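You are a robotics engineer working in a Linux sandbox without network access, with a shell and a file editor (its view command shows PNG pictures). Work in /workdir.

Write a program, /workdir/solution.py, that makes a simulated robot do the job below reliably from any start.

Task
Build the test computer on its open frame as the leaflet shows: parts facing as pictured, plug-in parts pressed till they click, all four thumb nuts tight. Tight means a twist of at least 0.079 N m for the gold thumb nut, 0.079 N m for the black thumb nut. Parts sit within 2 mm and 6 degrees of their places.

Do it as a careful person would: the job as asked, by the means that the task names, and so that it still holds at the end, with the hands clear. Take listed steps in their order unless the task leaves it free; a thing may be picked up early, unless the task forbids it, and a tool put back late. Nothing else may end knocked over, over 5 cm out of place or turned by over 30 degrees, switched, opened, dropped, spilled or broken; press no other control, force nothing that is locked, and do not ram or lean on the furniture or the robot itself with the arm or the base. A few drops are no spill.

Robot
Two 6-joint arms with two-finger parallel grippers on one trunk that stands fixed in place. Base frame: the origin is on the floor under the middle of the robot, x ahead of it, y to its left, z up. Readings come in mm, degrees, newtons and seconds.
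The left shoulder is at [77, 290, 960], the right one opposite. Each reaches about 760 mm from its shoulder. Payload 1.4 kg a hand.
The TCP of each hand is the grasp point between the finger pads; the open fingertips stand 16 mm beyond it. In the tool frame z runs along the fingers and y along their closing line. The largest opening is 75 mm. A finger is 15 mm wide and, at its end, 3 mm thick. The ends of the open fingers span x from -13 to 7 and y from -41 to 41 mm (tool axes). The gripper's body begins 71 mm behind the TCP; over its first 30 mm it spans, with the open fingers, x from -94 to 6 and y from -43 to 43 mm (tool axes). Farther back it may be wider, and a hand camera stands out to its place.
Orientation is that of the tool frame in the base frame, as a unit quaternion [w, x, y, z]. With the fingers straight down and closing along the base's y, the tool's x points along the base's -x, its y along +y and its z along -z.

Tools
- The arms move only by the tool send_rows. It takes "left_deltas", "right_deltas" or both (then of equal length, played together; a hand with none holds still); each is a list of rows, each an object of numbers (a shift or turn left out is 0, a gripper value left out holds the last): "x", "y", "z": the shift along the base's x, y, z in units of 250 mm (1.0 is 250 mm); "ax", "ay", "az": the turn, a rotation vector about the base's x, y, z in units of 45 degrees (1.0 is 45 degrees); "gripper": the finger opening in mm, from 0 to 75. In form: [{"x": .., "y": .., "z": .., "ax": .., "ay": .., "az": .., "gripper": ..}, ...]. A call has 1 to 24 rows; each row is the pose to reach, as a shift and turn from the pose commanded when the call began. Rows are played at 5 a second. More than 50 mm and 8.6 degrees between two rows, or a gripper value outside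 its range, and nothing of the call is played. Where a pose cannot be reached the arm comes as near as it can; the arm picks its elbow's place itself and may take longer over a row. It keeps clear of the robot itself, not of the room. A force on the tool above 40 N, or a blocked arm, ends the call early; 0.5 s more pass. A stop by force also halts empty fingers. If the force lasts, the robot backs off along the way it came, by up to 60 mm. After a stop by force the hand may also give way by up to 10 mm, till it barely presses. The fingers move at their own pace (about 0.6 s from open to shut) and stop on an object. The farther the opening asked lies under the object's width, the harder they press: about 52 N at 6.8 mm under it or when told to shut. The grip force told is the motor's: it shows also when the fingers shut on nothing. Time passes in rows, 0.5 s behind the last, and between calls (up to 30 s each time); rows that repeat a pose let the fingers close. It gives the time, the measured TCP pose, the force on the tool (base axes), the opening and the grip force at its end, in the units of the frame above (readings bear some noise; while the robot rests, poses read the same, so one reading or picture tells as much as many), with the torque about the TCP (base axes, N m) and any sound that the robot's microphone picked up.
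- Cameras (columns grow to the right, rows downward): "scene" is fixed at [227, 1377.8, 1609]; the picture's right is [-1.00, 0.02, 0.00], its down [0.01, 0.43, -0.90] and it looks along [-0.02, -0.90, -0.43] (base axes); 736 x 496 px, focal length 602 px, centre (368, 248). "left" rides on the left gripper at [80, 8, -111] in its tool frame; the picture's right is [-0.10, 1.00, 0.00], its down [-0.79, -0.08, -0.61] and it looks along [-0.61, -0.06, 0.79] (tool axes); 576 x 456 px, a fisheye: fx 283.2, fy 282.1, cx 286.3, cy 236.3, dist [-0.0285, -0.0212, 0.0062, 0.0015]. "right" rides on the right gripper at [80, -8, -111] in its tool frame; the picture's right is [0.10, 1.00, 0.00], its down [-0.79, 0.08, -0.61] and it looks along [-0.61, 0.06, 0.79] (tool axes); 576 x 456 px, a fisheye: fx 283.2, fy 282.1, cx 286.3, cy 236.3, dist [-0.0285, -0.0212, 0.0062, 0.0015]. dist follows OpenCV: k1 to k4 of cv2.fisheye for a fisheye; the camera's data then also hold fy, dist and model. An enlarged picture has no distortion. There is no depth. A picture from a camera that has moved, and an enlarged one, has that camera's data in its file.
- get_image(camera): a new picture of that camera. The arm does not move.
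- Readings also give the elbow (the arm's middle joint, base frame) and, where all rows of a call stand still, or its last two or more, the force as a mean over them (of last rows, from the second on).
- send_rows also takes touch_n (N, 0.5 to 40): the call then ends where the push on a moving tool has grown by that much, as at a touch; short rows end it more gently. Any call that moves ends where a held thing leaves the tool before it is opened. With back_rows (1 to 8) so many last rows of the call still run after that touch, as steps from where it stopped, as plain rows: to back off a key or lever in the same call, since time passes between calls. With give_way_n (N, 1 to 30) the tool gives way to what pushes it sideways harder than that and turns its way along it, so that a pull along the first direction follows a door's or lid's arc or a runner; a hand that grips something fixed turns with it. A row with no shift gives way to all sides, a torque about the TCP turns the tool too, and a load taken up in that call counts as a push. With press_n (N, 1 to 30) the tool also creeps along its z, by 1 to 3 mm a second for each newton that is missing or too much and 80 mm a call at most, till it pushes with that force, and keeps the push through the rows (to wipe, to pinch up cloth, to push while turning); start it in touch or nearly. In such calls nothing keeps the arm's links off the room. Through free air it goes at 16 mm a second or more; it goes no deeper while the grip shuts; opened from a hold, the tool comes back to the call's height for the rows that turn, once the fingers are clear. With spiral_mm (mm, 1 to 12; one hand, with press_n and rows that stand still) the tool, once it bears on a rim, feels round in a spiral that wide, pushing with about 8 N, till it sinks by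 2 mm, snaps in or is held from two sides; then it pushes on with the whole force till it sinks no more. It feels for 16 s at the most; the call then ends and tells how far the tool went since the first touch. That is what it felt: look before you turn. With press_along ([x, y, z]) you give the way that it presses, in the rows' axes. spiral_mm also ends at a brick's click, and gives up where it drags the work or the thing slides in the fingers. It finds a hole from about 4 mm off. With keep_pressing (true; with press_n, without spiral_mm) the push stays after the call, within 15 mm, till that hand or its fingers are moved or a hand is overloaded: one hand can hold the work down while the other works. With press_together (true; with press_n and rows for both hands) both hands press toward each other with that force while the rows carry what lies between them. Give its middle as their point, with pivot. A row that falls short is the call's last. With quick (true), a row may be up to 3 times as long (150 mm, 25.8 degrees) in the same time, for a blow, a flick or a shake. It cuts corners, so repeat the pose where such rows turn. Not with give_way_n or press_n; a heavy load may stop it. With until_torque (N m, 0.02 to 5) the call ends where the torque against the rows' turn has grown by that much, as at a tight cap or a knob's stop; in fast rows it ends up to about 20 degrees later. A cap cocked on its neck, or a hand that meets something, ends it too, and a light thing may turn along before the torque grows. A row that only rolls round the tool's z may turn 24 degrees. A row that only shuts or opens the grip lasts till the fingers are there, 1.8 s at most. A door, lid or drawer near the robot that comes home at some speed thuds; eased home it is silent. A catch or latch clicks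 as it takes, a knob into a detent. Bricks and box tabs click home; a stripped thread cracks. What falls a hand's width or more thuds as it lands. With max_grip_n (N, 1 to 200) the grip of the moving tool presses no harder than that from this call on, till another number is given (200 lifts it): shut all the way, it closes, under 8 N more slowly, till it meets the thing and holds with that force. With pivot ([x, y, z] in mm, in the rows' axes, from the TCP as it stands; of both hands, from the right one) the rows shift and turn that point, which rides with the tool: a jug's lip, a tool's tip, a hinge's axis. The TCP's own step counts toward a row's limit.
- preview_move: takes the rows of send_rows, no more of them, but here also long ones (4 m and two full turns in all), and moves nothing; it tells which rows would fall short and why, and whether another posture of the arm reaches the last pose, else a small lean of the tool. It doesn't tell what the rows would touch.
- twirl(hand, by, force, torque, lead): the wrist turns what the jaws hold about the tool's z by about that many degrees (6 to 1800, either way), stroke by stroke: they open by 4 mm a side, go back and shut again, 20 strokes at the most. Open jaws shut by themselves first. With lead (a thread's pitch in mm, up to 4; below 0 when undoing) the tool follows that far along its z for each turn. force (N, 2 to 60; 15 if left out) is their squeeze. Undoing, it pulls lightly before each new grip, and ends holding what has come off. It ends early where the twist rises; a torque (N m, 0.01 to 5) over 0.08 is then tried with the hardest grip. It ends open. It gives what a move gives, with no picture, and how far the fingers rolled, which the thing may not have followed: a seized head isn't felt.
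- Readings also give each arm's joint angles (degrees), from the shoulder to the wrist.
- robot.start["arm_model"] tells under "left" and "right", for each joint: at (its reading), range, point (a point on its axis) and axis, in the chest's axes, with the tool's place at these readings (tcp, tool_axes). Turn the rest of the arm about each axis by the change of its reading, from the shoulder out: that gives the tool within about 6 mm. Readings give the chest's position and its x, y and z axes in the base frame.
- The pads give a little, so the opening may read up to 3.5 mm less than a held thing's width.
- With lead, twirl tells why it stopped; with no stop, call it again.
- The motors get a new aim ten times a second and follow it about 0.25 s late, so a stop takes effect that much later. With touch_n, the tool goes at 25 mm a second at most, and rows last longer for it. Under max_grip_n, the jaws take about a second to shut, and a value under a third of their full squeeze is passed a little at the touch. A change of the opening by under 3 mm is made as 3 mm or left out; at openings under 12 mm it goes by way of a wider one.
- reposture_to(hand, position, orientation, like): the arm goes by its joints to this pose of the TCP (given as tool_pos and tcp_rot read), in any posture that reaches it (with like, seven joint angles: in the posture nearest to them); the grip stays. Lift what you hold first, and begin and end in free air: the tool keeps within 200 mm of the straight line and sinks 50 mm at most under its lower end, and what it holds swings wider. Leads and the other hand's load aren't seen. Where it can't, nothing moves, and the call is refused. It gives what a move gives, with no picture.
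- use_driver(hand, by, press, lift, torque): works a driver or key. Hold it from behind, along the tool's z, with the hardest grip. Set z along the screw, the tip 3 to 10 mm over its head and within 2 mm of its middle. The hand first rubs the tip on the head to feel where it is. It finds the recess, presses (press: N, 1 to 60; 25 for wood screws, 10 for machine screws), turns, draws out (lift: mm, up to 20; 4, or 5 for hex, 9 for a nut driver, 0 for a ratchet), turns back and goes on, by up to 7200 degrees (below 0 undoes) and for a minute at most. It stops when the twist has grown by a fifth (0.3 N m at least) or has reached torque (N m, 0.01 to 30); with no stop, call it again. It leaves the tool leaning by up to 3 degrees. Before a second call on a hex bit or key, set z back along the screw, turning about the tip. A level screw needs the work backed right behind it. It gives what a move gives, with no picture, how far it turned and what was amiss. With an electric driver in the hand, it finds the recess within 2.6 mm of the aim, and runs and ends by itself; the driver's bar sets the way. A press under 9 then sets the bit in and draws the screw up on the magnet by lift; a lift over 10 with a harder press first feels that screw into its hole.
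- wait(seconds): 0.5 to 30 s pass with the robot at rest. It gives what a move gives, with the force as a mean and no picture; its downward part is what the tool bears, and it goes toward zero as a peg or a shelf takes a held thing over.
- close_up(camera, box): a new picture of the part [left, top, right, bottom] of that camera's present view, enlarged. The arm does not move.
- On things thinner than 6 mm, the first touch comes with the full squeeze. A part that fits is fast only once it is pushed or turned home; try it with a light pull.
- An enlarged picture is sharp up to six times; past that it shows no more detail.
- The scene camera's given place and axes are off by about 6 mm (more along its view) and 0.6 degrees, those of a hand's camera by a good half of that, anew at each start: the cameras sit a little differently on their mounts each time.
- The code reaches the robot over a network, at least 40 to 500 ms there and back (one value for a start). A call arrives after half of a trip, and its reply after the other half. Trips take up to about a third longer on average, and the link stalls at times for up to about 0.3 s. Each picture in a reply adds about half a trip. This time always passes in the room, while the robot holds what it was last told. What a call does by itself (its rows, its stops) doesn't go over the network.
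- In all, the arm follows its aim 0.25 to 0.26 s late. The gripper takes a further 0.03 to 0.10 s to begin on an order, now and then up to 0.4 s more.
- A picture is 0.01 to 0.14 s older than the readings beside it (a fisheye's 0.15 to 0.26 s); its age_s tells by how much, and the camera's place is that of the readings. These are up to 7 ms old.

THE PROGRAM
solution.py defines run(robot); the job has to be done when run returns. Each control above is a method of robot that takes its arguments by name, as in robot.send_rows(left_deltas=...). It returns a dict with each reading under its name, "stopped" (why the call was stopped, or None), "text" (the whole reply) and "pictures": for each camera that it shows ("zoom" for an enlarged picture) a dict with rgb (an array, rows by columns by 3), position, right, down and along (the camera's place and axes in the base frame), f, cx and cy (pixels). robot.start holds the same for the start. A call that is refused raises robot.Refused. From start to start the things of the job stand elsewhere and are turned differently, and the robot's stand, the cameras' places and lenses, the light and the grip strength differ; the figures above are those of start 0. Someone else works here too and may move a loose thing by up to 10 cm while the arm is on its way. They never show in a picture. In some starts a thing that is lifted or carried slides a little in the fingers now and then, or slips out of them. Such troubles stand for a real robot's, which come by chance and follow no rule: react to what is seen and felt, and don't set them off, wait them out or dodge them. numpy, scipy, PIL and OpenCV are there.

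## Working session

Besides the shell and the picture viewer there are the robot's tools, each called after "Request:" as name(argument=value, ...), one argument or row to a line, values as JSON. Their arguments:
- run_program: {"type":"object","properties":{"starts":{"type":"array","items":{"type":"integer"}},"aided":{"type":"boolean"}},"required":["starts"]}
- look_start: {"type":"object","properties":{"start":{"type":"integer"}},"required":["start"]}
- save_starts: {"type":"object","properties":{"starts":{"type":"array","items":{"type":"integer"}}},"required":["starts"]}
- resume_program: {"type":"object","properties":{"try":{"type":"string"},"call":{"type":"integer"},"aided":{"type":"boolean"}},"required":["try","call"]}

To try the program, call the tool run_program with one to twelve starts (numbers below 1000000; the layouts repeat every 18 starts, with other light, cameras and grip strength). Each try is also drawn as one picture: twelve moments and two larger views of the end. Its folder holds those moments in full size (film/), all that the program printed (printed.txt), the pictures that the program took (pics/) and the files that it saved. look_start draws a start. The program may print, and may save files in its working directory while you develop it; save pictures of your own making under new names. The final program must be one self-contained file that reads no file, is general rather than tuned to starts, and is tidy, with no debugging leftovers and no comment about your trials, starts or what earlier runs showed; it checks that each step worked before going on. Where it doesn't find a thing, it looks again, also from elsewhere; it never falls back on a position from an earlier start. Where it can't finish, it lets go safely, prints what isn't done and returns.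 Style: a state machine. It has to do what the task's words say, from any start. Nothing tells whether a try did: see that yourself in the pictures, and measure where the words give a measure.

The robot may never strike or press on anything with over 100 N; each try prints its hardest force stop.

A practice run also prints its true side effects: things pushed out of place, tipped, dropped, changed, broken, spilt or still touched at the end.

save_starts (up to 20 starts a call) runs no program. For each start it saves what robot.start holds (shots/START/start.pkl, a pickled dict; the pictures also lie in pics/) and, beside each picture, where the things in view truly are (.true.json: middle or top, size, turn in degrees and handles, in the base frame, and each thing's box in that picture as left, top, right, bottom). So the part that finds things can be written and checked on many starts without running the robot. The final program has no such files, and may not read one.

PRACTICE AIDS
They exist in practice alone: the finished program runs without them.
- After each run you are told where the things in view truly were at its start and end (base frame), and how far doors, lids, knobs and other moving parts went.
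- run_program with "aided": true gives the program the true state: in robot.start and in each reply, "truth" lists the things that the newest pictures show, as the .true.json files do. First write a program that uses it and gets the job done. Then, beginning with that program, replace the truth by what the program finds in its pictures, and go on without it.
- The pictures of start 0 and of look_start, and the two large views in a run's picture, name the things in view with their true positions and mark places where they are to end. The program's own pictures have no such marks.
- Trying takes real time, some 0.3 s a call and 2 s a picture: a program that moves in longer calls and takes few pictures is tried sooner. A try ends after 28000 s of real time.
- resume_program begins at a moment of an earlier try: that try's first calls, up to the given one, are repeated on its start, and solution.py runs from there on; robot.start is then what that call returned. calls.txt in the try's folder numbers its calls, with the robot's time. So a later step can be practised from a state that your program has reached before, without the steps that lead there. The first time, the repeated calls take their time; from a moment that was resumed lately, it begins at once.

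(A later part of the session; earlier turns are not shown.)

```bash
cd /workdir && cat src/c_vision.py
```

```text
# -------------------------------------------------------------------- shapes

class Solid:
    """A convex body between two polygons with parallel sides."""

    def __init__(self, under, over, colour, frame=None, sharp=True):
        frame = np.eye(4) if frame is None else frame
        under, over = apply(frame, under), apply(frame, over)
        count = len(under)
        index = np.arange(count)
        ahead = np.roll(index, -1)
        self.corners = np.vstack([under, over])
        around = under[ahead] - under + over[ahead] - over
        ends = [np.cross(ring[1] - ring[0], ring[2] - ring[1]) for ring in (under, over)]
        normals = unit(np.vstack([np.cross(around, over - under), *ends]))
        bases = np.vstack([under, under[0], over[0]])
        self.normals = normals * np.sign(((bases - self.corners.mean(0)) * normals).sum(1))[:, None]
        self.offsets = (self.normals * bases).sum(1)
        self.edges = np.concatenate([np.stack(pair, 1) for pair in
                                     ((under, under[ahead]), (over, over[ahead]), (under, over))])
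        self.faces = np.vstack([np.c_[index, np.full(count, count)], np.c_[index, np.full(count, count + 1)],
                                np.c_[index, np.roll(index, 1)]])
        self.soft = np.r_[np.zeros(2 * count, bool), np.full(count, count > 8)]
        self.colour = np.full(3, np.nan) if colour is None else np.array(colour, float)
        self.sharp = sharp


def level(outline, z):
    return np.c_[np.asarray(outline, float), np.full(len(outline), z)]


def oblong(xs, ys, z):
    return level([(xs[0], ys[0]), (xs[1], ys[0]), (xs[1], ys[1]), (xs[0], ys[1])], z)


def prism(outline, zs, colour, frame=None, sharp=True):
    return Solid(level(outline, zs[0]), level(outline, zs[1]), colour, frame, sharp)


def box(xs, ys, zs, colour, frame=None, sharp=True):
    return Solid(oblong(xs, ys, zs[0]), oblong(xs, ys, zs[1]), colour, frame, sharp)


def span(middle, width):
    return middle - width / 2, middle + width / 2


def rod(x, y, diameters, zs, colour, frame=None, sides=16, start=0.0, sharp=True):
    angles = np.radians(start) + np.arange(sides) * 2 * np.pi / sides
    circle = np.c_[np.cos(angles), np.sin(angles)] / 2
    under, over = (level((x, y) + circle * d, z) for d, z in zip(np.broadcast_to(diameters, 2), zs))
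    return Solid(under, over, colour, frame, sharp)


def wall(xs, ys, zs, colour, inward, bevel=(0.0, 0.0)):
    """A wall whose top is bevelled on the side that inward (x, y) points to. bevel: width and depth."""
    limits = np.array([xs, ys], float)
    axis = int(inward[1] != 0)
    far = int(inward[axis] > 0)
    outer, inner = limits[axis, 1 - far], limits[axis, far]
    section = [(outer, zs[0]), (inner, zs[0]), (inner, zs[1] - bevel[1]),
               (inner - inward[axis] * bevel[0], zs[1]), (outer, zs[1])]
    if not bevel[0]:
        return box(xs, ys, zs, colour)
    order = [0, 2, 1] if axis == 0 else [2, 0, 1]
    return Solid(*(level(section, end)[:, order] for end in limits[1 - axis]), colour)


def well(x, y, size, zs, thickness, colour, bevel=(0.0, 0.0)):
    """Four walls round a middle. size: their outer measures."""
    xs, ys = span(x, size[0]), span(y, size[1])
    wx, wy = np.broadcast_to(thickness, 2)
    return [wall((xs[0], xs[0] + wx), ys, zs, colour, (1, 0), bevel),
            wall((xs[1] - wx, xs[1]), ys, zs, colour, (-1, 0), bevel),
            wall(xs, (ys[0], ys[0] + wy), zs, colour, (0, 1), bevel),
            wall(xs, (ys[1] - wy, ys[1]), zs, colour, (0, -1), bevel)]


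class Shape:
    """A thing made of convex solids."""

    def __init__(self, solids):
        self.solids = solids
        counts = np.array([len(s.offsets) for s in solids])
        self.first = np.r_[0, np.cumsum(counts)[:-1]]
        self.normals = np.vstack([s.normals for s in solids])
        self.offsets = np.concatenate([s.offsets for s in solids])
        self.colours = np.repeat([s.colour for s in solids], counts, axis=0)
        drawn = [(s, k) for s, k in zip(solids, self.first) if s.sharp] or [(solids[0], 0)]
        self.edges = np.concatenate([s.edges for s, _ in drawn])
        self.faces = np.vstack([s.faces + k for s, k in drawn])
        self.soft = np.concatenate([s.soft for s, _ in drawn])
        self.corners = np.vstack([s.corners for s in solids])
        self.low, self.high = self.corners.min(0), self.corners.max(0)
        self.middle, self.radius = (self.low + self.high) / 2, norm(self.high - self.low) / 2
        self.centres = np.array([s.corners.mean(0) for s in solids])
        self.radii = np.array([np.linalg.norm(s.corners - s.corners.mean(0), axis=1).max() for s in solids])

    def cast(self, origin, rays):
        """Distance along each ray to the shape, and the face that it meets."""
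        depth, face = np.full(len(rays), np.inf), np.zeros(len(rays), int)
        toward = self.centres - origin
        near = (toward ** 2).sum(1) - (rays @ toward.T) ** 2 <= self.radii ** 2
        for k in np.flatnonzero(near.any(0)):
            solid, chosen = self.solids[k], np.flatnonzero(near[:, k])
            slope = rays[chosen] @ solid.normals.T
            slope[slope == 0] = 1e-12
            reach = (solid.offsets - solid.normals @ origin) / slope
            entering = np.where(slope < 0, reach, -np.inf)
            enter, leave = entering.max(1), np.where(slope > 0, reach, np.inf).min(1)
            hit = (enter < leave) & (enter > 0) & (enter < depth[chosen])
            depth[chosen[hit]] = enter[hit]
            face[chosen[hit]] = self.first[k] + entering[hit].argmax(1)
        return depth, face

    def distance(self, points):
        """Distance of points from the shape, a little short near corners and negative inside."""
        heights = points @ self.normals.T - self.offsets
        return np.maximum.reduceat(heights, self.first, axis=1).min(1)


def joined(things):
    """One shape out of several (shape, pose) pairs."""
    return Shape([Solid(*np.split(solid.corners, 2), solid.colour, frame, solid.sharp)
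                  for shape, frame in things for solid in shape.solids])


def cast(things, origin, rays):
    """Depth, colour, normal and index of what each ray meets among (shape, pose) pairs."""
    depth, which = np.full(len(rays), np.inf), np.full(len(rays), -1)
    colour, normal = np.full((len(rays), 3), np.nan), np.zeros((len(rays), 3))
    for k, (shape, frame) in enumerate(things):
        toward = apply(frame, shape.middle) - origin
        chosen = np.flatnonzero(toward @ toward - (rays @ toward) ** 2 <= shape.radius ** 2)
        if len(chosen):
            reach, face = shape.cast(apply(inverse(frame), origin), rays[chosen] @ frame[:3, :3])
            hit = reach < depth[chosen]
            chosen, face = chosen[hit], face[hit]
            depth[chosen], which[chosen] = reach[hit], k
            colour[chosen], normal[chosen] = shape.colours[face], shape.normals[face] @ frame[:3, :3].T
    return depth, colour, normal, which


# ------------------------------------------------------------------ pictures

def sample(image, pixels):
    """Bilinear samples of an image at pixel positions of any leading shape."""
    flat = np.asarray(pixels, np.float32).reshape(-1, 2)
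    count = len(flat)
    flat = np.vstack([flat, np.zeros((-count % 512, 2), np.float32)]).reshape(-1, 512, 2)
    values = cv2.remap(image, flat, None, cv2.INTER_LINEAR, borderMode=cv2.BORDER_REPLICATE)
    return values.reshape(-1, *image.shape[2:])[:count].reshape(*np.shape(pixels)[:-1], *image.shape[2:])


def tones(rgb):
    """Brightness and two colour axes that do not change with exposure."""
    logs = np.log(np.maximum(rgb, 0) + 12.0)
    red, green, blue = logs[..., 0], logs[..., 1], logs[..., 2]
    return np.stack([(red + green + blue) / 3, red - blue, green - (red + blue) / 2], -1)


def likeness(seen, expected):
    """How well seen colours agree with expected ones, from 0 to 1; one half where none is expected."""
    want = tones(np.nan_to_num(expected, nan=100.0))
    miss = tones(seen) - want
    slack = 0.13 + 0.3 * np.hypot(want[..., 1], want[..., 2])
    dimming = np.where(miss[..., 0] < 0, 0.62, 0.48)
    value = np.exp(-0.5 * ((miss[..., 0] / dimming) ** 2 + (miss[..., 1] ** 2 + miss[..., 2] ** 2) / slack ** 2))
    return np.where(np.isnan(expected[..., 0]), 0.5, value)


class View:
    """A picture, its lens and the camera's pose."""

    def __init__(self, picture, eye=None, gain=(1.0, 1.0, 1.0)):
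        self.rgb = picture["rgb"].astype(np.float32) * np.float32(gain)
        self.size = np.array(self.rgb.shape[1::-1])
        self.focal = np.array([picture["f"], picture.get("fy", picture["f"])], float)
        self.centre = np.array([picture["cx"], picture["cy"]], float) - 0.5
        self.dist = np.array(picture["dist"], float) if "dist" in picture else None
        axes = np.array([picture["right"], picture["down"], picture["along"]], float).T
        self.read = pose(picture["position"], Rotation.from_matrix(axes).as_matrix())
        self.eye = self.read if eye is None else eye
        self.blurs = {}

    def bent(self, angle):
        square = angle * angle
        k = self.dist
        return angle * (1 + square * (k[0] + square * (k[1] + square * (k[2] + square * k[3]))))

    def project(self, points):
        local = (points - self.eye[:3, 3]) @ self.eye[:3, :3]
        if self.dist is None:
            return local[..., :2] / np.maximum(local[..., 2:], 1.0) * self.focal + self.centre
        off = np.hypot(local[..., :1], local[..., 1:2]) + 1e-9
        return local[..., :2] / off * self.bent(np.arctan2(off, local[..., 2:])) * self.focal + self.centre

    def rays(self, pixels):
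        flat = (np.asarray(pixels, float) - self.centre) / self.focal
        if self.dist is None:
            return unit(np.concatenate([flat, np.ones_like(flat[..., :1])], -1)) @ self.eye[:3, :3].T
        off = np.linalg.norm(flat, axis=-1, keepdims=True) + 1e-9
        angle = off.copy()
        for _ in range(6):
            angle = np.minimum(angle + off - self.bent(angle), 1.5)
        return np.concatenate([flat / off * np.sin(angle), np.cos(angle)], -1) @ self.eye[:3, :3].T

    def on_level(self, pixels, height):
        rays = self.rays(pixels)
        return self.eye[:3, 3] + rays * (height - self.eye[2, 3]) / np.minimum(rays[..., 2:], -1e-3)

    def shows(self, pixels, border=3.0):
        inside = ((pixels > border) & (pixels < self.size - 1 - border)).all(-1)
        if self.dist is not None:
            inside &= np.linalg.norm(pixels - self.centre, axis=-1) < 0.97 * self.focal[0] - border
        return inside

    def grain(self, point):
        """Millimetres to a pixel at a point."""
        across = unit(np.cross(point - self.eye[:3, 3], self.eye[:3, 1]))
        return 1.0 / max(norm(self.project(point + across) - self.project(point)), 1e-3)

    def blurred(self, sigma):
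        sigma = max(0.7, round(sigma * 2) / 2)
        if sigma not in self.blurs:
            self.blurs[sigma] = cv2.GaussianBlur(self.rgb, (0, 0), sigma)
        return self.blurs[sigma]


# -------------------------------------------------------------- model fitting

def shaded(colour, normal):
    return colour * np.maximum(0.62 + 0.38 * normal[:, 2:], 0.45)


class Outline:
    """Points on those edges of a shape that a view should show, with the colours on either side."""

    def __init__(self, view, shape, frame, others=(), most=500):
        origin = view.eye[:3, 3]
        facing = shape.normals @ apply(inverse(frame), origin) > shape.offsets
        front = facing[shape.faces]
        chosen = np.flatnonzero(np.where(shape.soft, front[:, 0] != front[:, 1], front.any(1)))
        ends = shape.edges[chosen]
        lengths = np.linalg.norm(ends[:, 1] - ends[:, 0], axis=1)
        step = max(4.0 * view.grain(apply(frame, shape.middle)), lengths.sum() / (3 * most))
        marks = np.arange(step / 2, lengths.sum(), step)
        edge = np.searchsorted(np.cumsum(lengths), marks)
        share = 1 - (np.cumsum(lengths)[edge] - marks) / lengths[edge]
        local = ends[edge, 0] + (ends[edge, 1] - ends[edge, 0]) * share[:, None]
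        keep = view.shows(view.project(apply(frame, local)))
        edge, local = edge[keep], local[keep]
        along = unit(ends[edge, 1] - ends[edge, 0])
        points = apply(frame, local)
        reach = np.linalg.norm(points - origin, axis=1)
        across = np.cross(unit(points - origin), along @ frame[:3, :3].T)
        usable = np.linalg.norm(across, axis=1) > 0.2
        across = unit(across)
        things = [(shape, frame)] + list(others)
        count = len(points)
        wide = 1.5 * view.grain(apply(frame, shape.middle))
        depth, colour, normal, which = (
            a.reshape(4, count, *a.shape[1:]) for a in
            cast(things, origin, unit(np.vstack([points + across * k for k in (-0.03, 0.03, -wide, wide)]) - origin)))
        usable &= (np.abs(depth[:2].min(0) - reach) < 0.6) & (which[:2] == 0).any(0)
        usable &= ~((which[2:] != 0) & (depth[2:] < reach - 3)).any(0)
        usable &= ~(np.isnan(colour[2:, :, 0]) & (which[2:] == 0)).any(0)
        before, after = shaded(colour[2], normal[2]), shaded(colour[3], normal[3])
        same = (colour[2] == colour[3]).all(1)
        close = (colour[0] == colour[1]).all(1) & ((normal[0] * normal[1]).sum(1) > 0.85)
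        usable &= ~close & ~(same & ((normal[2] * normal[3]).sum(1) > 0.85))
        chosen_points = np.flatnonzero(usable)
        self.shape = shape
        self.edge = chosen[edge[chosen_points]]
        self.points, self.along = local[chosen_points], along[chosen_points]
        self.across = across[chosen_points] @ frame[:3, :3]
        self.before, self.after = before[chosen_points], after[chosen_points]
        step_colour = self.after - self.before
        contrast = np.nan_to_num(np.linalg.norm(step_colour, axis=1))
        self.signed = (contrast > 45) & ~same[chosen_points]
        self.toward = unit(np.nan_to_num(step_colour))
        self.weight = np.where(self.signed, 1.0, np.where(same[chosen_points], 0.35, 0.7))

    def in_picture(self, view, frame):
        """Pixel, direction along the edge and direction across it for each point."""
        points = apply(frame, self.points)
        pixels = view.project(points)
        along = unit(view.project(points + 0.1 * self.along @ frame[:3, :3].T) - pixels)
        across = along[:, ::-1] * (1, -1)
        side = view.project(points + 0.1 * self.across @ frame[:3, :3].T) - pixels
        return pixels, along, across * np.sign((across * side).sum(1))[:, None]

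    def strength(self, before, after):
        """How much colours on the two sides of each point look like its edge, from 0 to 1."""
        change = after - before
        size = np.linalg.norm(change, axis=-1)
        size = np.where(self.signed, np.maximum((change * self.toward).sum(-1), 0), size)
        return size / (size + 8.0 + 0.1 * (before + after).mean(-1))

    def profiles(self, view, frame, offsets, sigma):
        """Edge evidence at the given pixel offsets across each point's edge."""
        pixels, along, across = self.in_picture(view, frame)
        image = view.blurred(sigma)
        pitch = offsets[1] - offsets[0]
        near, far = max(1, round(sigma / pitch)), max(2, round(2.2 * sigma / pitch))
        stretch = offsets[0] + pitch * np.arange(-far, len(offsets) + far)
        spots = pixels + stretch[:, None, None] * across
        line = sum(sample(image, spots + k * sigma * along) for k in (-1.5, 0, 1.5)) / 3
        count = len(offsets)
        score = self.strength(line[far - near:far - near + count], line[far + near:far + near + count])
        score = score ** 2 * (0.3 + 0.7 * np.sqrt(likeness(line[:count], self.before) *
                                                 likeness(line[2 * far:], self.after)))
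        return (score * view.shows(spots[far:far + count])).T, pixels, across


def twist_matrix(points, middle):
    """Movement of points for a shift (mm) and a turn (degrees) about a middle."""
    arms = np.radians(points - middle)
    result = np.zeros((len(points), 3, 6))
    result[:, :, :3] = np.eye(3)
    for k in range(3):
        result[:, :, 3 + k] = np.cross(np.eye(3)[k], arms)
    return result


def twisted(frame, middle, twist):
    return shifted(turned_about(frame, middle, turn(twist[3:])), twist[:3])


def peaks(scores, offsets):
    """Keeps only the local maxima of each profile, at their exact offsets."""
    left, centre, right = scores[:, :-2], scores[:, 1:-1], scores[:, 2:]
    top = (centre > left) & (centre >= right)
    exact = 0.5 * (left - right) / np.minimum(left - 2 * centre + right, -1e-9)
    return centre * top, offsets[1:-1] + np.clip(exact, -0.5, 0.5) * (offsets[1] - offsets[0])


class Fit:
    """A fitted pose, the share of the outline that backs it and how certain it is."""

    def __init__(self, frame, support, count, middle, information):
        self.frame, self.support, self.count = frame, support, count
        self.middle, self.information = middle, information


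def refine(views, shape, frame, others=(), spread=(3, 3, 3, 3, 3, 3), reach=3.0, most=500, axes=None):
    """Draws a shape onto the edges in views. spread: the doubt in its pose (mm, degrees); reach: in mm."""
    middle = apply(frame, shape.middle)
    basis = np.kron(np.eye(2), np.eye(3) if axes is None else axes)
    prior = basis @ np.diag(1.0 / np.square(spread)) @ basis.T
    twist, current = np.zeros(6), frame
    grains = [view.grain(middle) for view in views]
    support, count, information = 0.0, 0, prior
    while True:
        last = reach <= 3.0 * min(grains)
        lines = []
        for view, grain in zip(views, grains):
            outline = Outline(view, shape, current, others, most)
            if len(outline.points) < 4:
                continue
            wide = max(reach / grain, 3.0)
            sigma = max(0.8, min(wide / 6, 0.5 / grain))
            offsets = np.linspace(-wide - 1, wide + 1, int(min(4 * wide, 40)) // 2 * 2 + 5)
            scores, pixels, across = outline.profiles(view, current, offsets, sigma)
            points = apply(current, outline.points)
            slope = np.stack([((view.project(points + 0.1 * e) - pixels) * across).sum(1) * 10 for e in np.eye(3)], 1)
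            rows = np.einsum("ni,nij->nj", slope, twist_matrix(points, middle + twist[:3]))
            lines.append((rows, *peaks(scores, offsets), outline.weight, wide))
        if not lines:
            return Fit(frame, 0.0, 0, middle, prior)
        step = np.zeros(6)
        for narrow in (0.6, 0.6, 0.45, 0.45, 0.3, 0.3, 0.25):
            information, pull, found, total = prior.copy(), -prior @ twist, 0.0, 0.0
            for rows, scores, places, weight, wide in lines:
                width = max(narrow * wide, 0.9)
                chance = scores * np.exp(-0.5 * ((places - (rows @ step)[:, None]) / width) ** 2)
                mass = chance.sum(1)
                target = (chance * places).sum(1) / (mass + 1e-12)
                trust = weight * mass / (mass + 0.05)
                scale = min(1.0, 60.0 / weight.sum()) * trust / (0.6 * width) ** 2
                information += (rows.T * scale) @ rows
                pull += rows.T @ (scale * target)
                found, total = found + trust.sum(), total + weight.sum()
            step = np.linalg.solve(information, pull)
            support, count = found / total, int(total)
        twist = twist + step
        current = twisted(frame, middle, twist)
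        if last:
            return Fit(current, support, count, middle + twist[:3], information)
        reach = max(reach / 2, 2.99 * min(grains))


def scan(view, shape, frame, candidates, others=(), blur=1.0, most=150):
    """Rates poses near a given one by their edges and colours. blur: their spacing in mm."""
    outline = Outline(view, shape, frame, others, most)
    if len(outline.points) < 6:
        return np.zeros(len(candidates))
    sigma = max(0.8, 0.6 * blur / view.grain(apply(frame, shape.middle)))
    image = view.blurred(sigma)
    across = outline.in_picture(view, frame)[2] * 1.3 * sigma
    scores = []
    for part in np.array_split(candidates, len(candidates) * len(across) // 150000 + 1):
        pixels = view.project(outline.points @ part[:, :3, :3].transpose(0, 2, 1) + part[:, None, :3, 3])
        before, after = sample(image, pixels - across), sample(image, pixels + across)
        value = outline.strength(before, after) * (0.15 + 0.85 * np.sqrt(
            likeness(before, outline.before) * likeness(after, outline.after)))
        scores.append(value * view.shows(pixels) @ outline.weight / (outline.weight.sum() + 5))
    return np.concatenate(scores)
```

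```bash
cd /workdir && cat src/d_models.py
```

```text
# -------------------------------------------------------------------- models
# A part's axes are those of the finished computer: x away from the viewer of the leaflet, y to the left, z up.

FINGER = (40, 42, 44)
TIP = 16.0
FINGER_LEVELS = ((TIP, -5.9, 0.1, 2.8), (-11.3, -29.7, 0.9, 7.6), (-52.0, -65.4, 3.5, 24.5))


def hand_model(opening):
    """Fingers and gripper body in the tool frame."""
    solids = [box((-94, 7), (-43, 43), (-86, -62), None, sharp=False),
              rod(-44, 0, 58, (-166, -86), None, sides=10, sharp=False)]
    for side in (1, -1):
        rings = [oblong((back, 6.6), (side * (opening / 2 + inner), side * (opening / 2 + outer)), z)
                 for z, back, inner, outer in FINGER_LEVELS]
        solids += [Solid(rings[0], rings[1], FINGER), Solid(rings[1], rings[2], FINGER),
                   box((-94, 7), sorted((side * (opening / 2 + 3), side * (opening / 2 + 25))), (-66, -52), None,
                       sharp=False)]
    return Shape(solids)


GREEN, SILVER, WHITE, BLACK = (38, 80, 50), (150, 152, 148), (168, 166, 152), (42, 43, 42)
BLUE, RED, GREY, PITCH = (52, 92, 150), (135, 42, 38), (58, 60, 60), (18, 18, 18)
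BRASS, COPPER, SNOW, TRAY = (140, 118, 58), (176, 111, 68), (212, 215, 205), (138, 137, 126)
BEVEL = (1.2, 1.2)
CPU_AT, STUD_SPREAD, HOLE_SPREAD = (16.0, -12.0), 42.0, 78.0


def threaded_stud(x, y, zs, colour, width, start):
    """A hexagonal spacer with a pointed thread on it. zs: foot, shoulder and tip."""
    return [rod(x, y, width, zs[:2], colour, sides=6, start=start),
            rod(x, y, 4.1, (zs[1], zs[2] - 1.4), SILVER, sides=10),
            rod(x, y, (4.1, 2.0), (zs[2] - 1.4, zs[2]), SILVER, sides=10)]


def board_model():
    """Origin: the middle of the top face."""
    x, y = CPU_AT
    solids = [box((-85, 85), (-85, 85), (-1.6, 0), GREEN), box((61.5, 85.4), (-59.7, 44.2), (0, 28.2), SILVER),
              box(span(x, 41), span(y, 41), (0, 2.9), WHITE), box(span(x, 32.8), span(y, 32.8), (0, 3), (105, 94, 62)),
              prism([(x - 20.6, y + 20.6), (x - 13.4, y + 20.6), (x - 20.6, y + 13.4)], (0, 5.1), (150, 58, 50)),
              *well(-13, 53, (26.5, 26.5), (0, 4.8), 3, BLACK, BEVEL), box(span(-13, 25), span(53, 25), (0, 1), GREY),
              *well(16, 76, (91.8, 8.3), (0, 10.3), 3, BLUE, BEVEL), box(span(16, 90), span(76, 6), (0, 1), BLUE),
              *well(-4, -76, (56.8, 14.8), (0, 10.9), 3.1, WHITE, BEVEL), box(span(-4, 55), span(-76, 12), (0, 1), WHITE)]
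    solids += [box(span(53.1, 7.3), span(-44 + 11 * k, 7.3), (0, 4.2), GREY) for k in range(7)]
    solids += [rod(36 + 9 * k, 55, 6.4, (0, 7.9), SILVER, sides=10) for k in range(3)]
    for slot in (-44, -63):
        solids += well(slot, 0, (8.3, 139.7), (0, 6.9), 3, BLACK, BEVEL)
        solids.append(box(span(slot, 6), span(0, 138), (0, 1), PITCH))
    for side in (1, -1):
        solids += threaded_stud(x, y + side * STUD_SPREAD, (0, 5.9, 19.6), (110, 112, 110), 8.6, 0)
        solids.append(wall(span(x, 46.8), span(y + side * 21.9, 3), (0, 5.5), WHITE, (0, -side), BEVEL))
        for end in (1, -1):
            solids += [wall(span(x + end * 21.9, 3), span(y + side * 17.2, 12.4), (0, 5.5), WHITE, (-end, 0), BEVEL),
                       rod(end * HOLE_SPREAD, side * HOLE_SPREAD, 9.5, (0, 0.05), SILVER),
                       rod(end * HOLE_SPREAD, side * HOLE_SPREAD, 4.6, (0, 0.08), (85, 88, 85))]
    return Shape(solids)


def processor_model():
    def cut(half, corner):
        return [(half, half), (corner - half, half), (-half, half - corner), (-half, -half), (half, -half)]

    stripe = [(-16.6, 5.7), (-5.7, 16.6), (-9.4, 16.6), (-16.6, 9.4)]
    return Shape([prism(cut(20, 7), (0, 1.6), GREEN), prism(cut(18.5, 7.3), (1.6, 4.7), SILVER),
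                  prism(stripe, (4.7, 4.75), (165, 60, 54))])


def contact_frame_model():
    solids = well(0, 0, (54, 54), (0, 7), 8, RED, BEVEL)
    for side in (1, -1):
        solids += [box((-9, 9), span(side * 38.5, 25), (0, 7), RED),
                   rod(0, side * STUD_SPREAD, 4.7, (6.9, 7.03), (50, 22, 20))]
    return Shape(solids)


PLATE_TOP, BOARD_ON_FRAME = 10.6, (0.0, 20.0, 22.2)


def frame_model():
    """Origin: on the bench under the middle of the plate."""
    arc = np.radians(np.linspace(0, 90, 4))
    arc = 8 * np.c_[np.cos(arc), np.sin(arc)]
    outline = np.vstack([arc @ rz(90 * k)[:2, :2].T + np.multiply(corner, (92, 112))
                         for k, corner in enumerate(((1, 1), (-1, 1), (-1, -1), (1, -1)))])
    z = PLATE_TOP
    solids = [prism(outline, (4.6, z), (60, 61, 61)), box((-88, 88), (-108, 108), (0, 4.6), None, sharp=False),
              *well(35, -101, (76.8, 13.9), (z, z + 22), 3, (170, 94, 44), BEVEL),
              box(span(35, 75), span(-101, 12), (z, z + 1), (80, 46, 28)),
              *well(-62, -99, (22.7, 22.7), (z, z + 5.2), 3, WHITE, BEVEL)]
    for x in (-HOLE_SPREAD, HOLE_SPREAD):
        for y in (-HOLE_SPREAD, HOLE_SPREAD):
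            solids += threaded_stud(x, BOARD_ON_FRAME[1] + y, (z, z + 10, z + 19.3), BRASS, 9.8, 30)
    return Shape(solids)


def nut_model(colour):
    return Shape([rod(0, 0, 13.7, (0, 13.7), colour), rod(0, 0, (13.7, 10.2), (13.7, 15), colour)])


def heat_sink_model():
    pins = [box(span(4.5 * i, 2.1), span(4.5 * j, 2.1), (4.8, 17.9), (42, 70, 115))
            for i in range(-2, 3) for j in range(-2, 3)]
    return Shape([box((-10, 10), (-10, 10), (0, 4.8), (26, 44, 76)), *pins])


def button_model():
    foot, body = (-7.2, 7.2), (-8, 8)
    return Shape([Solid(oblong(foot, foot, 0), oblong(body, body, 0.8), BLACK), box(body, body, (0.8, 17.1), BLACK),
                  rod(0, 0, 12.5, (17.1, 21.1), (46, 108, 60))])


def memory_model():
    section = [(-3.5, 8), (3.5, 8), (3.5, 31.9), (2.3, 33.1), (-2.3, 33.1), (-3.5, 31.9)]
    return Shape([Solid(*(level(section, y)[:, [0, 2, 1]] for y in (-64.5, 64.5)), (94, 72, 140)),
                  box((-0.7, 0.7), (-66.5, 66.5), (0, 8), None), box((-3.7, 3.7), (33, 63), (28.2, 33.2), SNOW),
                  box((-3.6, 3.6), (10, 50.2), (12.2, 26.6), SNOW)])


def power_model():
    cans = [rod(-15.1 - 9.4 * k, 1.2, 7.2, (4, 22), SILVER, pose(axes=ry(90)), sides=10) for k in range(3)]
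    return Shape([box((-25, 25), (-4, 4), (0, 11.3), WHITE), box((-23.9, 23.9), (-3.9, -2), (11.3, 37.8), (175, 148, 50)),
                  box((-21.3, 1), (-2, 4.2), (11.4, 36.5), GREY), *cans])


def drive_model():
    return Shape([box((-35, 35), (-3.5, 3.5), (0, 100), (70, 126, 130)),
                  box((-35.3, -20.1), (-3.8, 3.8), (94.3, 100.1), SNOW),
                  box((-28.2, 28.2), (-3.55, 0), (31.5, 79.6), SNOW),
                  box((-28.2, 28.2), (-3.55, 0), (79.6, 92), (225, 125, 45))])


def card_model():
    return Shape([box((-72, 70.2), (-0.8, 0.8), (9.3, 68), (128, 60, 62)), box((-42.5, 42.5), (-0.8, 0.8), (0, 9.3), None),
                  box((-66, 43.5), (0.8, 15.9), (16.2, 66), BLACK), box((70.2, 71.2), (-1.8, 17), (9.6, 77.4), SILVER),
                  box((57, 70.2), (0.8, 12.1), (24, 52.6), (42, 74, 125))])


CRADLE_AT = (-34.0, 0.0, 28.0)


def cooler_model():
    x = CRADLE_AT[0]
    solids = [box((-18.5, 18.5), (-18.5, 18.5), (0, 13), COPPER),
              box((-17.9, 17.9), (-39.9, 39.9), (35.5, 103.8), (140, 142, 143)),
              box((-17.9, 17.9), (-39.9, 39.9), (103.8, 105.8), GREY),
              *well(x, 0, (31.8, 86.6), (26, 46), 3, BLACK, BEVEL), box(span(x, 31.8), (-43.3, 43.3), (26, 28), BLACK)]
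    for side in (1, -1):
        solids += [rod(11 * k, side * 26, 6.6, (105.8, 107.9), COPPER, sides=8, start=22.5) for k in (-1, 0, 1)]
        solids.append(box((-14, 14), sorted((side * 9, side * 29)), (13, 35.5), None, sharp=False))
    return Shape(solids)


def fan_model():
    """Origin: the fan's middle. The grille faces -x."""
    face = pose((-12.5, 0, 0), ry(-90))
    screws = [rod(i * 35.4, j * 35.4, 6, (0, 0.5), SILVER, face, sides=10) for i in (1, -1) for j in (1, -1)]
    return Shape([box((-12.5, 12.5), (-40, 40), (-40, 40), (46, 48, 48)), rod(0, 0, 27.6, (0, 1), SILVER, face), *screws])


def board_tray_model():
    """Origin: on the bench under the middle of the mainboard."""
    return Shape([box((-192.9, 73), (-104, 104), (0, 4), TRAY), box((-65, 65), (-65, 65), (4, 19.5), None, sharp=False),
                  box(span(-150, 22), span(60, 22), (4, 16), TRAY),
                  *(box(span(-150, 24), span(-35 + side * 28.3, 15.5), (4, 16), TRAY) for side in (1, -1))])


HOLDERS = {"near memory": (-115.2, 30, 8.3, 140, 12), "far memory": (-72.3, 30, 8.3, 140, 12),
           "power": (-93.2, -87.2, 57.3, 15, 13.2), "drive": (32, -33, 77, 14.3, 24.4),
           "card": (52, -97.3, 92, 8.3, 12.3), "fan": (-11.2, 60, 32, 87, 15.8), "cooler": (102, 60, 44, 44, 14.7)}


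def rack_model():
    """The tray with the upright holders. Origin: on the bench under its middle."""
    solids = [box((-141, 141), (-119.7, 119.7), (0, 4), TRAY)]
    for x, y, length, width, height in HOLDERS.values():
        solids += well(x, y, (length, width), (4, height), 3, TRAY, BEVEL)
    return Shape(solids)
```

```bash
cd /workdir && cat dev/tools.py dev/fitmodel.py dev/cal2.py dev/layouts.py lib.py m.py tab.py; ls runs; ls runs/016*; ls shots/0 shots/0/*
```

```text
import pickle,glob,os,sys
from PIL import Image
np.set_printoptions(linewidth=200,suppress=True,precision=2)
def load(n): return pickle.load(open(glob.glob('/workdir/runs/%s*/log.pkl'%n)[0],'rb'))
def draw(view,things,others=(),scale=1,img=None,most=2500):
    im=np.clip(view.rgb,0,255).astype(np.uint8) if img is None else img
    if scale!=1 and img is None: im=cv2.resize(im,None,fx=scale,fy=scale,interpolation=cv2.INTER_CUBIC)
    im=np.ascontiguousarray(im)
    for k,(sh,T) in enumerate(things):
        o=Outline(view,sh,T,[t for j,t in enumerate(things) if j!=k]+list(others),most)
        if not len(o.points): continue
        for p,w in zip((view.project(apply(T,o.points))+0.5)*scale-0.5,o.weight):
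            cv2.circle(im,(int(round(p[0]*8)),int(round(p[1]*8))),6,(255,0,255) if w==1 else (255,255,0) if w>.5 else (0,255,255),-1,cv2.LINE_AA,3)
    return im
def show(ims,cols=3,rot=True,path='/tmp/a.png',w=None):
    if w: ims=[cv2.resize(i,(w,round(i.shape[0]*w/i.shape[1])),interpolation=cv2.INTER_AREA) for i in ims]
    h=max(i.shape[0] for i in ims); w=max(i.shape[1] for i in ims); cols=min(cols,len(ims))
    W=np.zeros((h*((len(ims)+cols-1)//cols),w*cols,3),np.uint8)
    for k,i in enumerate(ims):
        if rot: i=i[::-1,::-1]
        W[k//cols*h:k//cols*h+i.shape[0],k%cols*w:k%cols*w+i.shape[1]]=i
    Image.fromarray(W).save(path)
def ortho(view,T,xs,ys,z,res,grid=10):
    """top view of plane z in frame T: up = +x, left = +y"""
    X,Y=np.meshgrid(np.arange(xs[1],xs[0],-res),np.arange(ys[1],ys[0],-res),indexing='ij')
    px=view.project(apply(T,np.stack([X,Y,np.full_like(X,z)],-1)))
    im=np.ascontiguousarray(np.clip(sample(view.rgb,px)*view.shows(px,0)[...,None],0,255).astype(np.uint8))
    if grid:
        for x in range(int(np.ceil(xs[0]/grid))*grid,int(xs[1])+1,grid):
            for y in range(int(np.ceil(ys[0]/grid))*grid,int(ys[1])+1,grid):
                cv2.circle(im,(int(round((ys[1]-y)/res)),int(round((xs[1]-x)/res))),1,(255,255,0),-1)
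            cv2.putText(im,str(x),(0,int((xs[1]-x)/res)+3),0,.35,(255,255,0))
        for y in range(int(np.ceil(ys[0]/grid))*grid,int(ys[1])+1,grid): cv2.putText(im,str(y),(int((ys[1]-y)/res)-8,10),0,.35,(255,255,0))
    return im
"""joint fit of model params and camera poses. shots: list of (views, eye) ; model(P)->list of (Shape,T)"""
def views_of(e,eye=None,fishy=False):
    vs=[View(z,eye) for z in e['zoom']]
    if fishy or not vs: vs=[View(e['pic'],eye)]+vs
    return vs
def set_eye(vs,eye):
    for v in vs: v.eye=eye
def locate(vs,shape,T,others=(),rng=6,reach=4,scanview=0):
    """correct the eye of views so that shape at T fits"""
    v=vs[scanview]; eye=v.eye
    C=np.array([turned_about(T,eye[:3,3],eye[:3,:3]@turn((a,b,c))@eye[:3,:3].T) for a in np.arange(-rng,rng+.1,.5) for b in np.arange(-rng,rng+.1,.5) for c in (-3,0,3)])
    s=scan(v,shape,T,C,others,blur=2.0)
    f=refine(vs,shape,C[s.argmax()],others,spread=(6,6,6,3,3,3),reach=reach)
    f=refine(vs,shape,f.frame,others,spread=(6,6,6,3,3,3),reach=reach/2)
    set_eye(vs,T@inverse(f.frame)@eye); return f
def fit_params(model,P,free,shots,occl=None,reaches=(2.5,2,1.5,1,1,.7,.5,.5),psig=2.0,camsig=(3,3,3,1.5,1.5,1.5),verbose=True,most=1200,only=None):
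    P=dict(P); P0=dict(P); nP=len(free); N=nP+6*len(shots)
    def edges(things): return [apply(T,sh.edges) for sh,T in things]
    for reach in reaches:
        things=model(P); E=edges(things)
        dE=[]
        for k in free:
            Q=dict(P); Q[k]+=0.01; dE.append([(a-b)/0.01 for a,b in zip(edges(model(Q)),E)])
        dE=[np.array([d[j] for d in dE]).reshape(nP,*E[j].shape) for j in range(len(things))]
        lines=[]
        mids=[]
        for si,vs in enumerate(shots):
            mid=np.mean([apply(T,sh.middle) for sh,T in things],0); mids.append(mid)
            for v in vs:
                for j,(sh,T) in enumerate(things):
                    if not any(s.sharp for s in sh.solids) or (only and j not in only(si)): continue
                    oth=[t for i,t in enumerate(things) if i!=j and (not only or i in only(si))]+(occl(si) if occl else [])
                    o=Outline(v,sh,T,oth,most)
                    if len(o.points)<4: continue
                    g=v.grain(apply(T,o.points.mean(0))); wide=max(reach/g,2.5); sigma=max(.8,min(wide/6,.5/g))
                    off=np.linspace(-wide-1,wide+1,int(min(4*wide,40))//2*2+5)
                    sc,px,ac=o.profiles(v,T,off,sigma); pts=apply(T,o.points)
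                    slope=np.stack([((v.project(pts+.1*e)-px)*ac).sum(1)*10 for e in np.eye(3)],1)
                    ed=sh.edges[o.edge]; share=np.linalg.norm(o.points-ed[:,0],axis=1)/np.linalg.norm(ed[:,1]-ed[:,0],axis=1)
                    d=dE[j][:,o.edge]; d=d[:,:,0]*(1-share[:,None])+d[:,:,1]*share[:,None]
                    R=np.zeros((len(pts),N)); R[:,:nP]=np.einsum('pni,ni->np',d,slope)
                    R[:,nP+6*si:nP+6*si+6]=np.einsum('ni,nij->nj',slope,twist_matrix(pts,mid))
                    lines.append((R,*peaks(sc,off),o.weight,wide))
        sig=np.r_[[psig]*nP,np.tile(camsig,len(shots))]; prior=np.diag(1/sig**2)
        cur=np.r_[[P[k]-P0[k] for k in free],np.zeros(N-nP)]; step=np.zeros(N)
        for narrow in (.6,.6,.45,.45,.3,.3):
            H=prior.copy(); b=-prior@cur; fo=to=0; ss=0
            for R,sc,pl,w,wide in lines:
                width=max(narrow*wide,.9); ch=sc*np.exp(-.5*((pl-(R@step)[:,None])/width)**2); m=ch.sum(1)
                tg=(ch*pl).sum(1)/(m+1e-12); tr=w*m/(m+.05); s=.2*tr/(.6*width)**2
                H+=(R.T*s)@R; b+=R.T@(s*tg); fo+=tr.sum(); to+=w.sum(); ss+=(tr*(tg-R@step)**2).sum()
            step=np.linalg.solve(H,b)
        for i,k in enumerate(free): P[k]+=step[i]
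        for si,vs in enumerate(shots):
            M=twisted(np.eye(4),mids[si],step[nP+6*si:nP+6*si+6]); set_eye(vs,inverse(M)@vs[0].eye)
    sd=np.sqrt(np.diag(np.linalg.inv(H)))
    if verbose:
        print('support %.2f rms px %.2f'%(fo/to,(ss/fo)**.5)); print(', '.join('%s=%.2f%s'%(k,P[k],'' if sd[i]<.15 else '(±%.1f)'%sd[i]) for i,k in enumerate(free)))
    return P
def colours(things,shots,occl=None,step=3):
    """mean seen colour of each distinct model colour"""
    acc={}
    for si,vs in enumerate(shots):
        for v in vs:
            px=np.stack(np.meshgrid(np.arange(2,v.size[0]-2,step),np.arange(2,v.size[1]-2,step)),-1).reshape(-1,2)
            d,c,n,w=cast(list(things)+(occl(si) if occl else []),v.eye[:3,3],v.rays(px)); seen=sample(v.rgb,px)
            ok=~np.isnan(c[:,0])
            for col in np.unique(c[ok],axis=0):
                m=(c==col).all(1); acc.setdefault(tuple(col.astype(int).tolist()),[]).append(np.c_[seen[m],n[m,2]])
    for k,a in acc.items():
        a=np.vstack(a); t=a[:,3]>.7
        print(k,'top',np.median(a[t,:3],0).round() if t.any() else None,'side',np.median(a[~t,:3],0).round() if (~t).any() else None,len(a))
def triang(obs):
    """obs: list of (view,(u,v) in the 180-rotated picture)"""
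    A=np.zeros((3,3));b=np.zeros(3)
    for v,p in obs:
        r=v.rays(v.size-1-np.array(p,float)); M=np.eye(3)-np.outer(r,r); A+=M; b+=M@v.eye[:3,3]
    return np.linalg.solve(A,b)
def lev(v,p,z): return v.on_level(v.size-1-np.array(p,float),z)
CAMOFF={('014','left'):(.44,1.68,.75),('014','right'):(-5.33,.43,3.97)}
def hand_of(e,eye,run='014'):
    side=e['side']; rel=inverse(e['T'])@View(e['pic']).read
    return (hand_model(e['read'][side+'_gripper_width']),eye@inverse(rel)@pose(CAMOFF.get((run,side),(0,0,0))))
exec(open('lib.py').read())
from scipy.optimize import least_squares
def lever(c,q):
    """gravity torque about each joint of unit masses at tool body, and at wrist/elbow"""
    p,h,T=c.links(q); g=np.array([0,0,-1.])
    def tq(x,n): t=(np.cross(x-p,g)*h).sum(1)/300; t[n:]=0; return t
    return tq(apply(T,(-35,0,-95)),6),tq(p[3],3),tq(p[2],2)
def models(name):
    pass
for run in ('013_start0','013_start15'):
  D=pickle.load(open('dev/cal_%s.pkl'%run,'rb'))
  for side in ('left','right'):
    c=Chain(side); d=[x for x in D if x[0]==side and x[6]>.58]
    rel=[inverse(x[7])@x[3] for x in d]; W=[np.linalg.cholesky(x[5]).T for x in d]
    LV=[lever(c,x[1]) for x in d]
    def res(p,use,raw=False):
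        P={}; i=0
        for k,n in use: P[k]=p[i:i+n]; i+=n
        out=[]
        for x,r,w,lv in zip(d,rel,W,LV):
            q=x[1]+P['off']
            if 'sag' in P: q=q+P['sag']*lv[0]
            if 'sag2' in P: q=q+np.r_[0,P['sag2'][0]*lv[1][1]+P['sag2'][1]*lv[2][1],P['sag2'][2]*lv[1][2],0,0,0]
            if 'gain' in P: q=q+P['gain']*(x[1]-(0,30,80,50,90,0))/50
            if 'back' in P: q=q+P['back']*np.sign(x[2]-x[1])
            if 'sin' in P: q=q+P['sin'][:6]*np.sin(np.radians(x[1]))+P['sin'][6:]*np.cos(np.radians(x[1]))
            T=c.tool(q)@inverse(c.tool(x[1]))@x[7]
            if 'base' in P: T=twisted(T,c.base,P['base'])
            E=T@pose(P['cam'][:3],turn(P['cam'][3:]))@r
            e=np.r_[x[4][:3,3]-E[:3,3],turn_of(x[4][:3,:3]@E[:3,:3].T)]
            if raw: out.append(np.r_[e[:3]+np.radians(np.cross(e[3:],T[:3,3]-E[:3,3])),e[3:]])
            else: out.append(w@e)
        if raw: return np.array(out),P
        return np.r_[np.concatenate(out),p*0.2]
    print('==',run,side,len(d))
    for extra in ([],[('sag',6)],[('sag',6),('back',6)],[('sag',6),('gain',6)],[('sag',6),('base',6)],[('sag',6),('sag2',3)],[('sag',6),('gain',6),('base',6),('back',6),('sag2',3)]):
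        use=[('off',6),('cam',6)]+extra
        r=least_squares(res,np.zeros(sum(n for k,n in use)),args=(use,),loss='soft_l1',f_scale=2)
        e,P=res(r.x,use,True); print([k for k,n in extra],'chi %.2f'%np.sqrt(np.mean(r.fun**2)),'rms',np.sqrt((e**2).mean(0)))
        if len(extra) in (1,5): print('    ',{k:v.round(2).tolist() for k,v in P.items()})
exec(open('lib.py').read())
import json
def truth(s):
    seen={}
    for c in ('scene','left','right'):
        for t in json.load(open(f'shots/{s}/pics/000_{c}.true.json'))['things']: seen[(t['name'],tuple(t['centre']))]=t
    return list(seen.values())
if __name__=='__main__':
  ims=[]
  for s in range(18):
    im=np.full((290,570,3),255,np.uint8); k=.46
    def px(p): return (int((610-p[1])*k),int((880-p[0])*k))
    def rect(c,yaw,a,b,col,th=1): cv2.polylines(im,[np.array([px(np.array(c[:2])+rz(yaw)[:2,:2]@np.array(p)) for p in ((a/2,b/2),(-a/2,b/2),(-a/2,-b/2),(a/2,-b/2))])],True,col,th)
    T=truth(s); B=[t for t in T if 'mainboard' in t['name']][0]['centre']
    for y in (300,-300): cv2.circle(im,px((60,y)),int(594*k),(210,210,210)); cv2.circle(im,px((60,y)),int(740*k),(210,210,255))
    cv2.line(im,px((B[0]-240,700)),px((B[0]-240,-700)),(0,0,0))
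    rect((B[0]-60,B[1]),0,266,208,(150,150,150)); rect((B[0]-52,B[1]-535),0,282,240,(150,150,150))
    rect((B[0]-20,B[1]-568),0,70,7,(0,150,150))
    for t in T:
        n=t['name']; c=t['centre']; a,b,h=t['size']
        col=(200,150,0) if 'gold' in n else (0,0,255) if 'sink' in n else (0,160,0) if 'button' in n else (255,0,0) if 'contact' in n else (255,100,0) if 'tower' in n else (200,0,200) if 'fan' in n else (0,0,0)
        if t['tilt']>60:
            rect(c,t['yaw'],a,h,col,2); cv2.line(im,px(c),px(np.array(c[:2])+rz(t['yaw'])[:2,:2]@(0,-h*.7)),col)
        else: rect(c,t['yaw'],a,b,col,2 if a<30 or 'fan' in n else 1)
        if 'test frame' in n: rect(np.array(c[:2])+rz(t['yaw']+90)[:2,:2]@(35,-101),t['yaw']+90,77,14,(255,100,0))
    cv2.putText(im,'%d  %d,%d'%(s,B[0],B[1]),(3,14),0,.5,(0,0,0)); im[-1]=0; im[:,-1]=0
    ims.append(im)
  show(ims,3,rot=False)
import glob
for f in sorted(glob.glob('/workdir/src/*.py'))+['/workdir/dev/tools.py','/workdir/dev/fitmodel.py']: exec(compile(open(f).read(),f,'exec'))

import os
if os.path.exists('/tmp/a.png'): os.remove('/tmp/a.png')
#!/usr/bin/env python3
"""m.py cols width [r] files... -> /tmp/a.png"""
import sys,os
from PIL import Image, ImageDraw
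c,w=int(sys.argv[1]),int(sys.argv[2]); f=sys.argv[3:]; rot=f[0]=='r'
if rot: f=f[1:]
I=[Image.open(n).convert('RGB') for n in f]
I=[i.resize((w,round(i.height*w/i.width)),Image.LANCZOS) for i in I]
h=max(i.height for i in I); W=Image.new('RGB',(c*w,h*((len(I)+c-1)//c)))
for k,i in enumerate(I):
    if rot: i=i.rotate(180)
    ImageDraw.Draw(i).text((3,2),os.path.basename(f[k])[:-4],fill=(255,255,0))
    W.paste(i,((k%c)*w,(k//c)*h))
W.save(os.environ.get('O','/tmp/a.png'))
import json,glob,pickle,sys
for s in map(int,sys.argv[1:]):
    d=pickle.load(open(f'shots/{s}/start.pkl','rb'))
    print('==',s,'scene',d['pictures']['scene']['position'],d['pictures']['scene']['f'],'L',d['left_tool_pos'],'R',d['right_tool_pos'],'chest',d['chest position'], d['chest axes'][0])
    seen={}
    for c in ('scene','left','right'):
        for t in json.load(open(f'shots/{s}/pics/000_{c}.true.json'))['things']:
            seen[(t['name'],tuple(t['centre']))]=t
    for k,t in sorted(seen.items()):
        print('  %-22s'%t['name'],t['centre'],t['size'],t['yaw'],t['tilt'],t['foot_top_z'],{a:b for a,b in t.items() if a not in('name','centre','size','yaw','tilt','foot_top_z','box')} or '')
002_start1
003_start0
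004_start0
005_start0
006_start0
007_start0
008_start0
009_start0
010_start0
011_start0
012_start15
013_start0
013_start15
014_start10
015_start10
016_start10
calls.txt
film
film.png
log.pkl
pics
printed.txt
solution.py
shots/0/start.pkl

shots/0:
pics
start.pkl

shots/0/pics:
000_left.json
000_left.png
000_left.true.json
000_right.json
000_right.png
000_right.true.json
000_scene.json
000_scene.png
000_scene.true.json
```

View /workdir/start0/pics/000_scene.png

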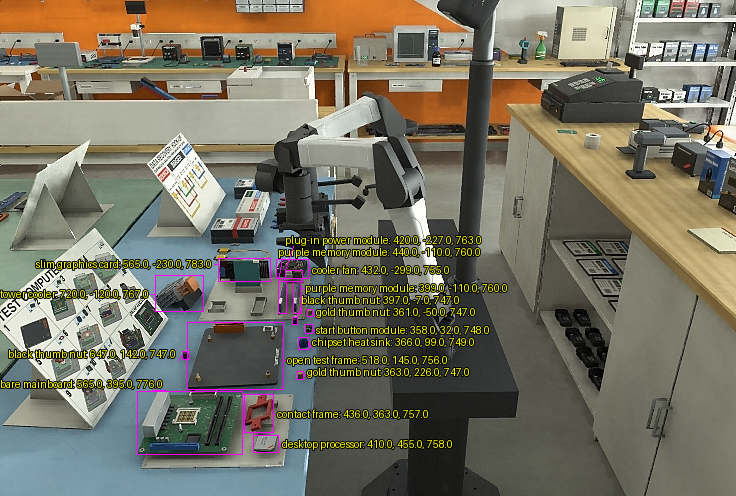

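```bash
cd /workdir && python3 dev/layouts.py && cp /tmp/a.png /tmp/layouts.png; ls pics | head -30; ls /tmp/*.png
```

```text
/tmp/a.png
/tmp/b.png
/tmp/c.png
/tmp/layouts.png
```

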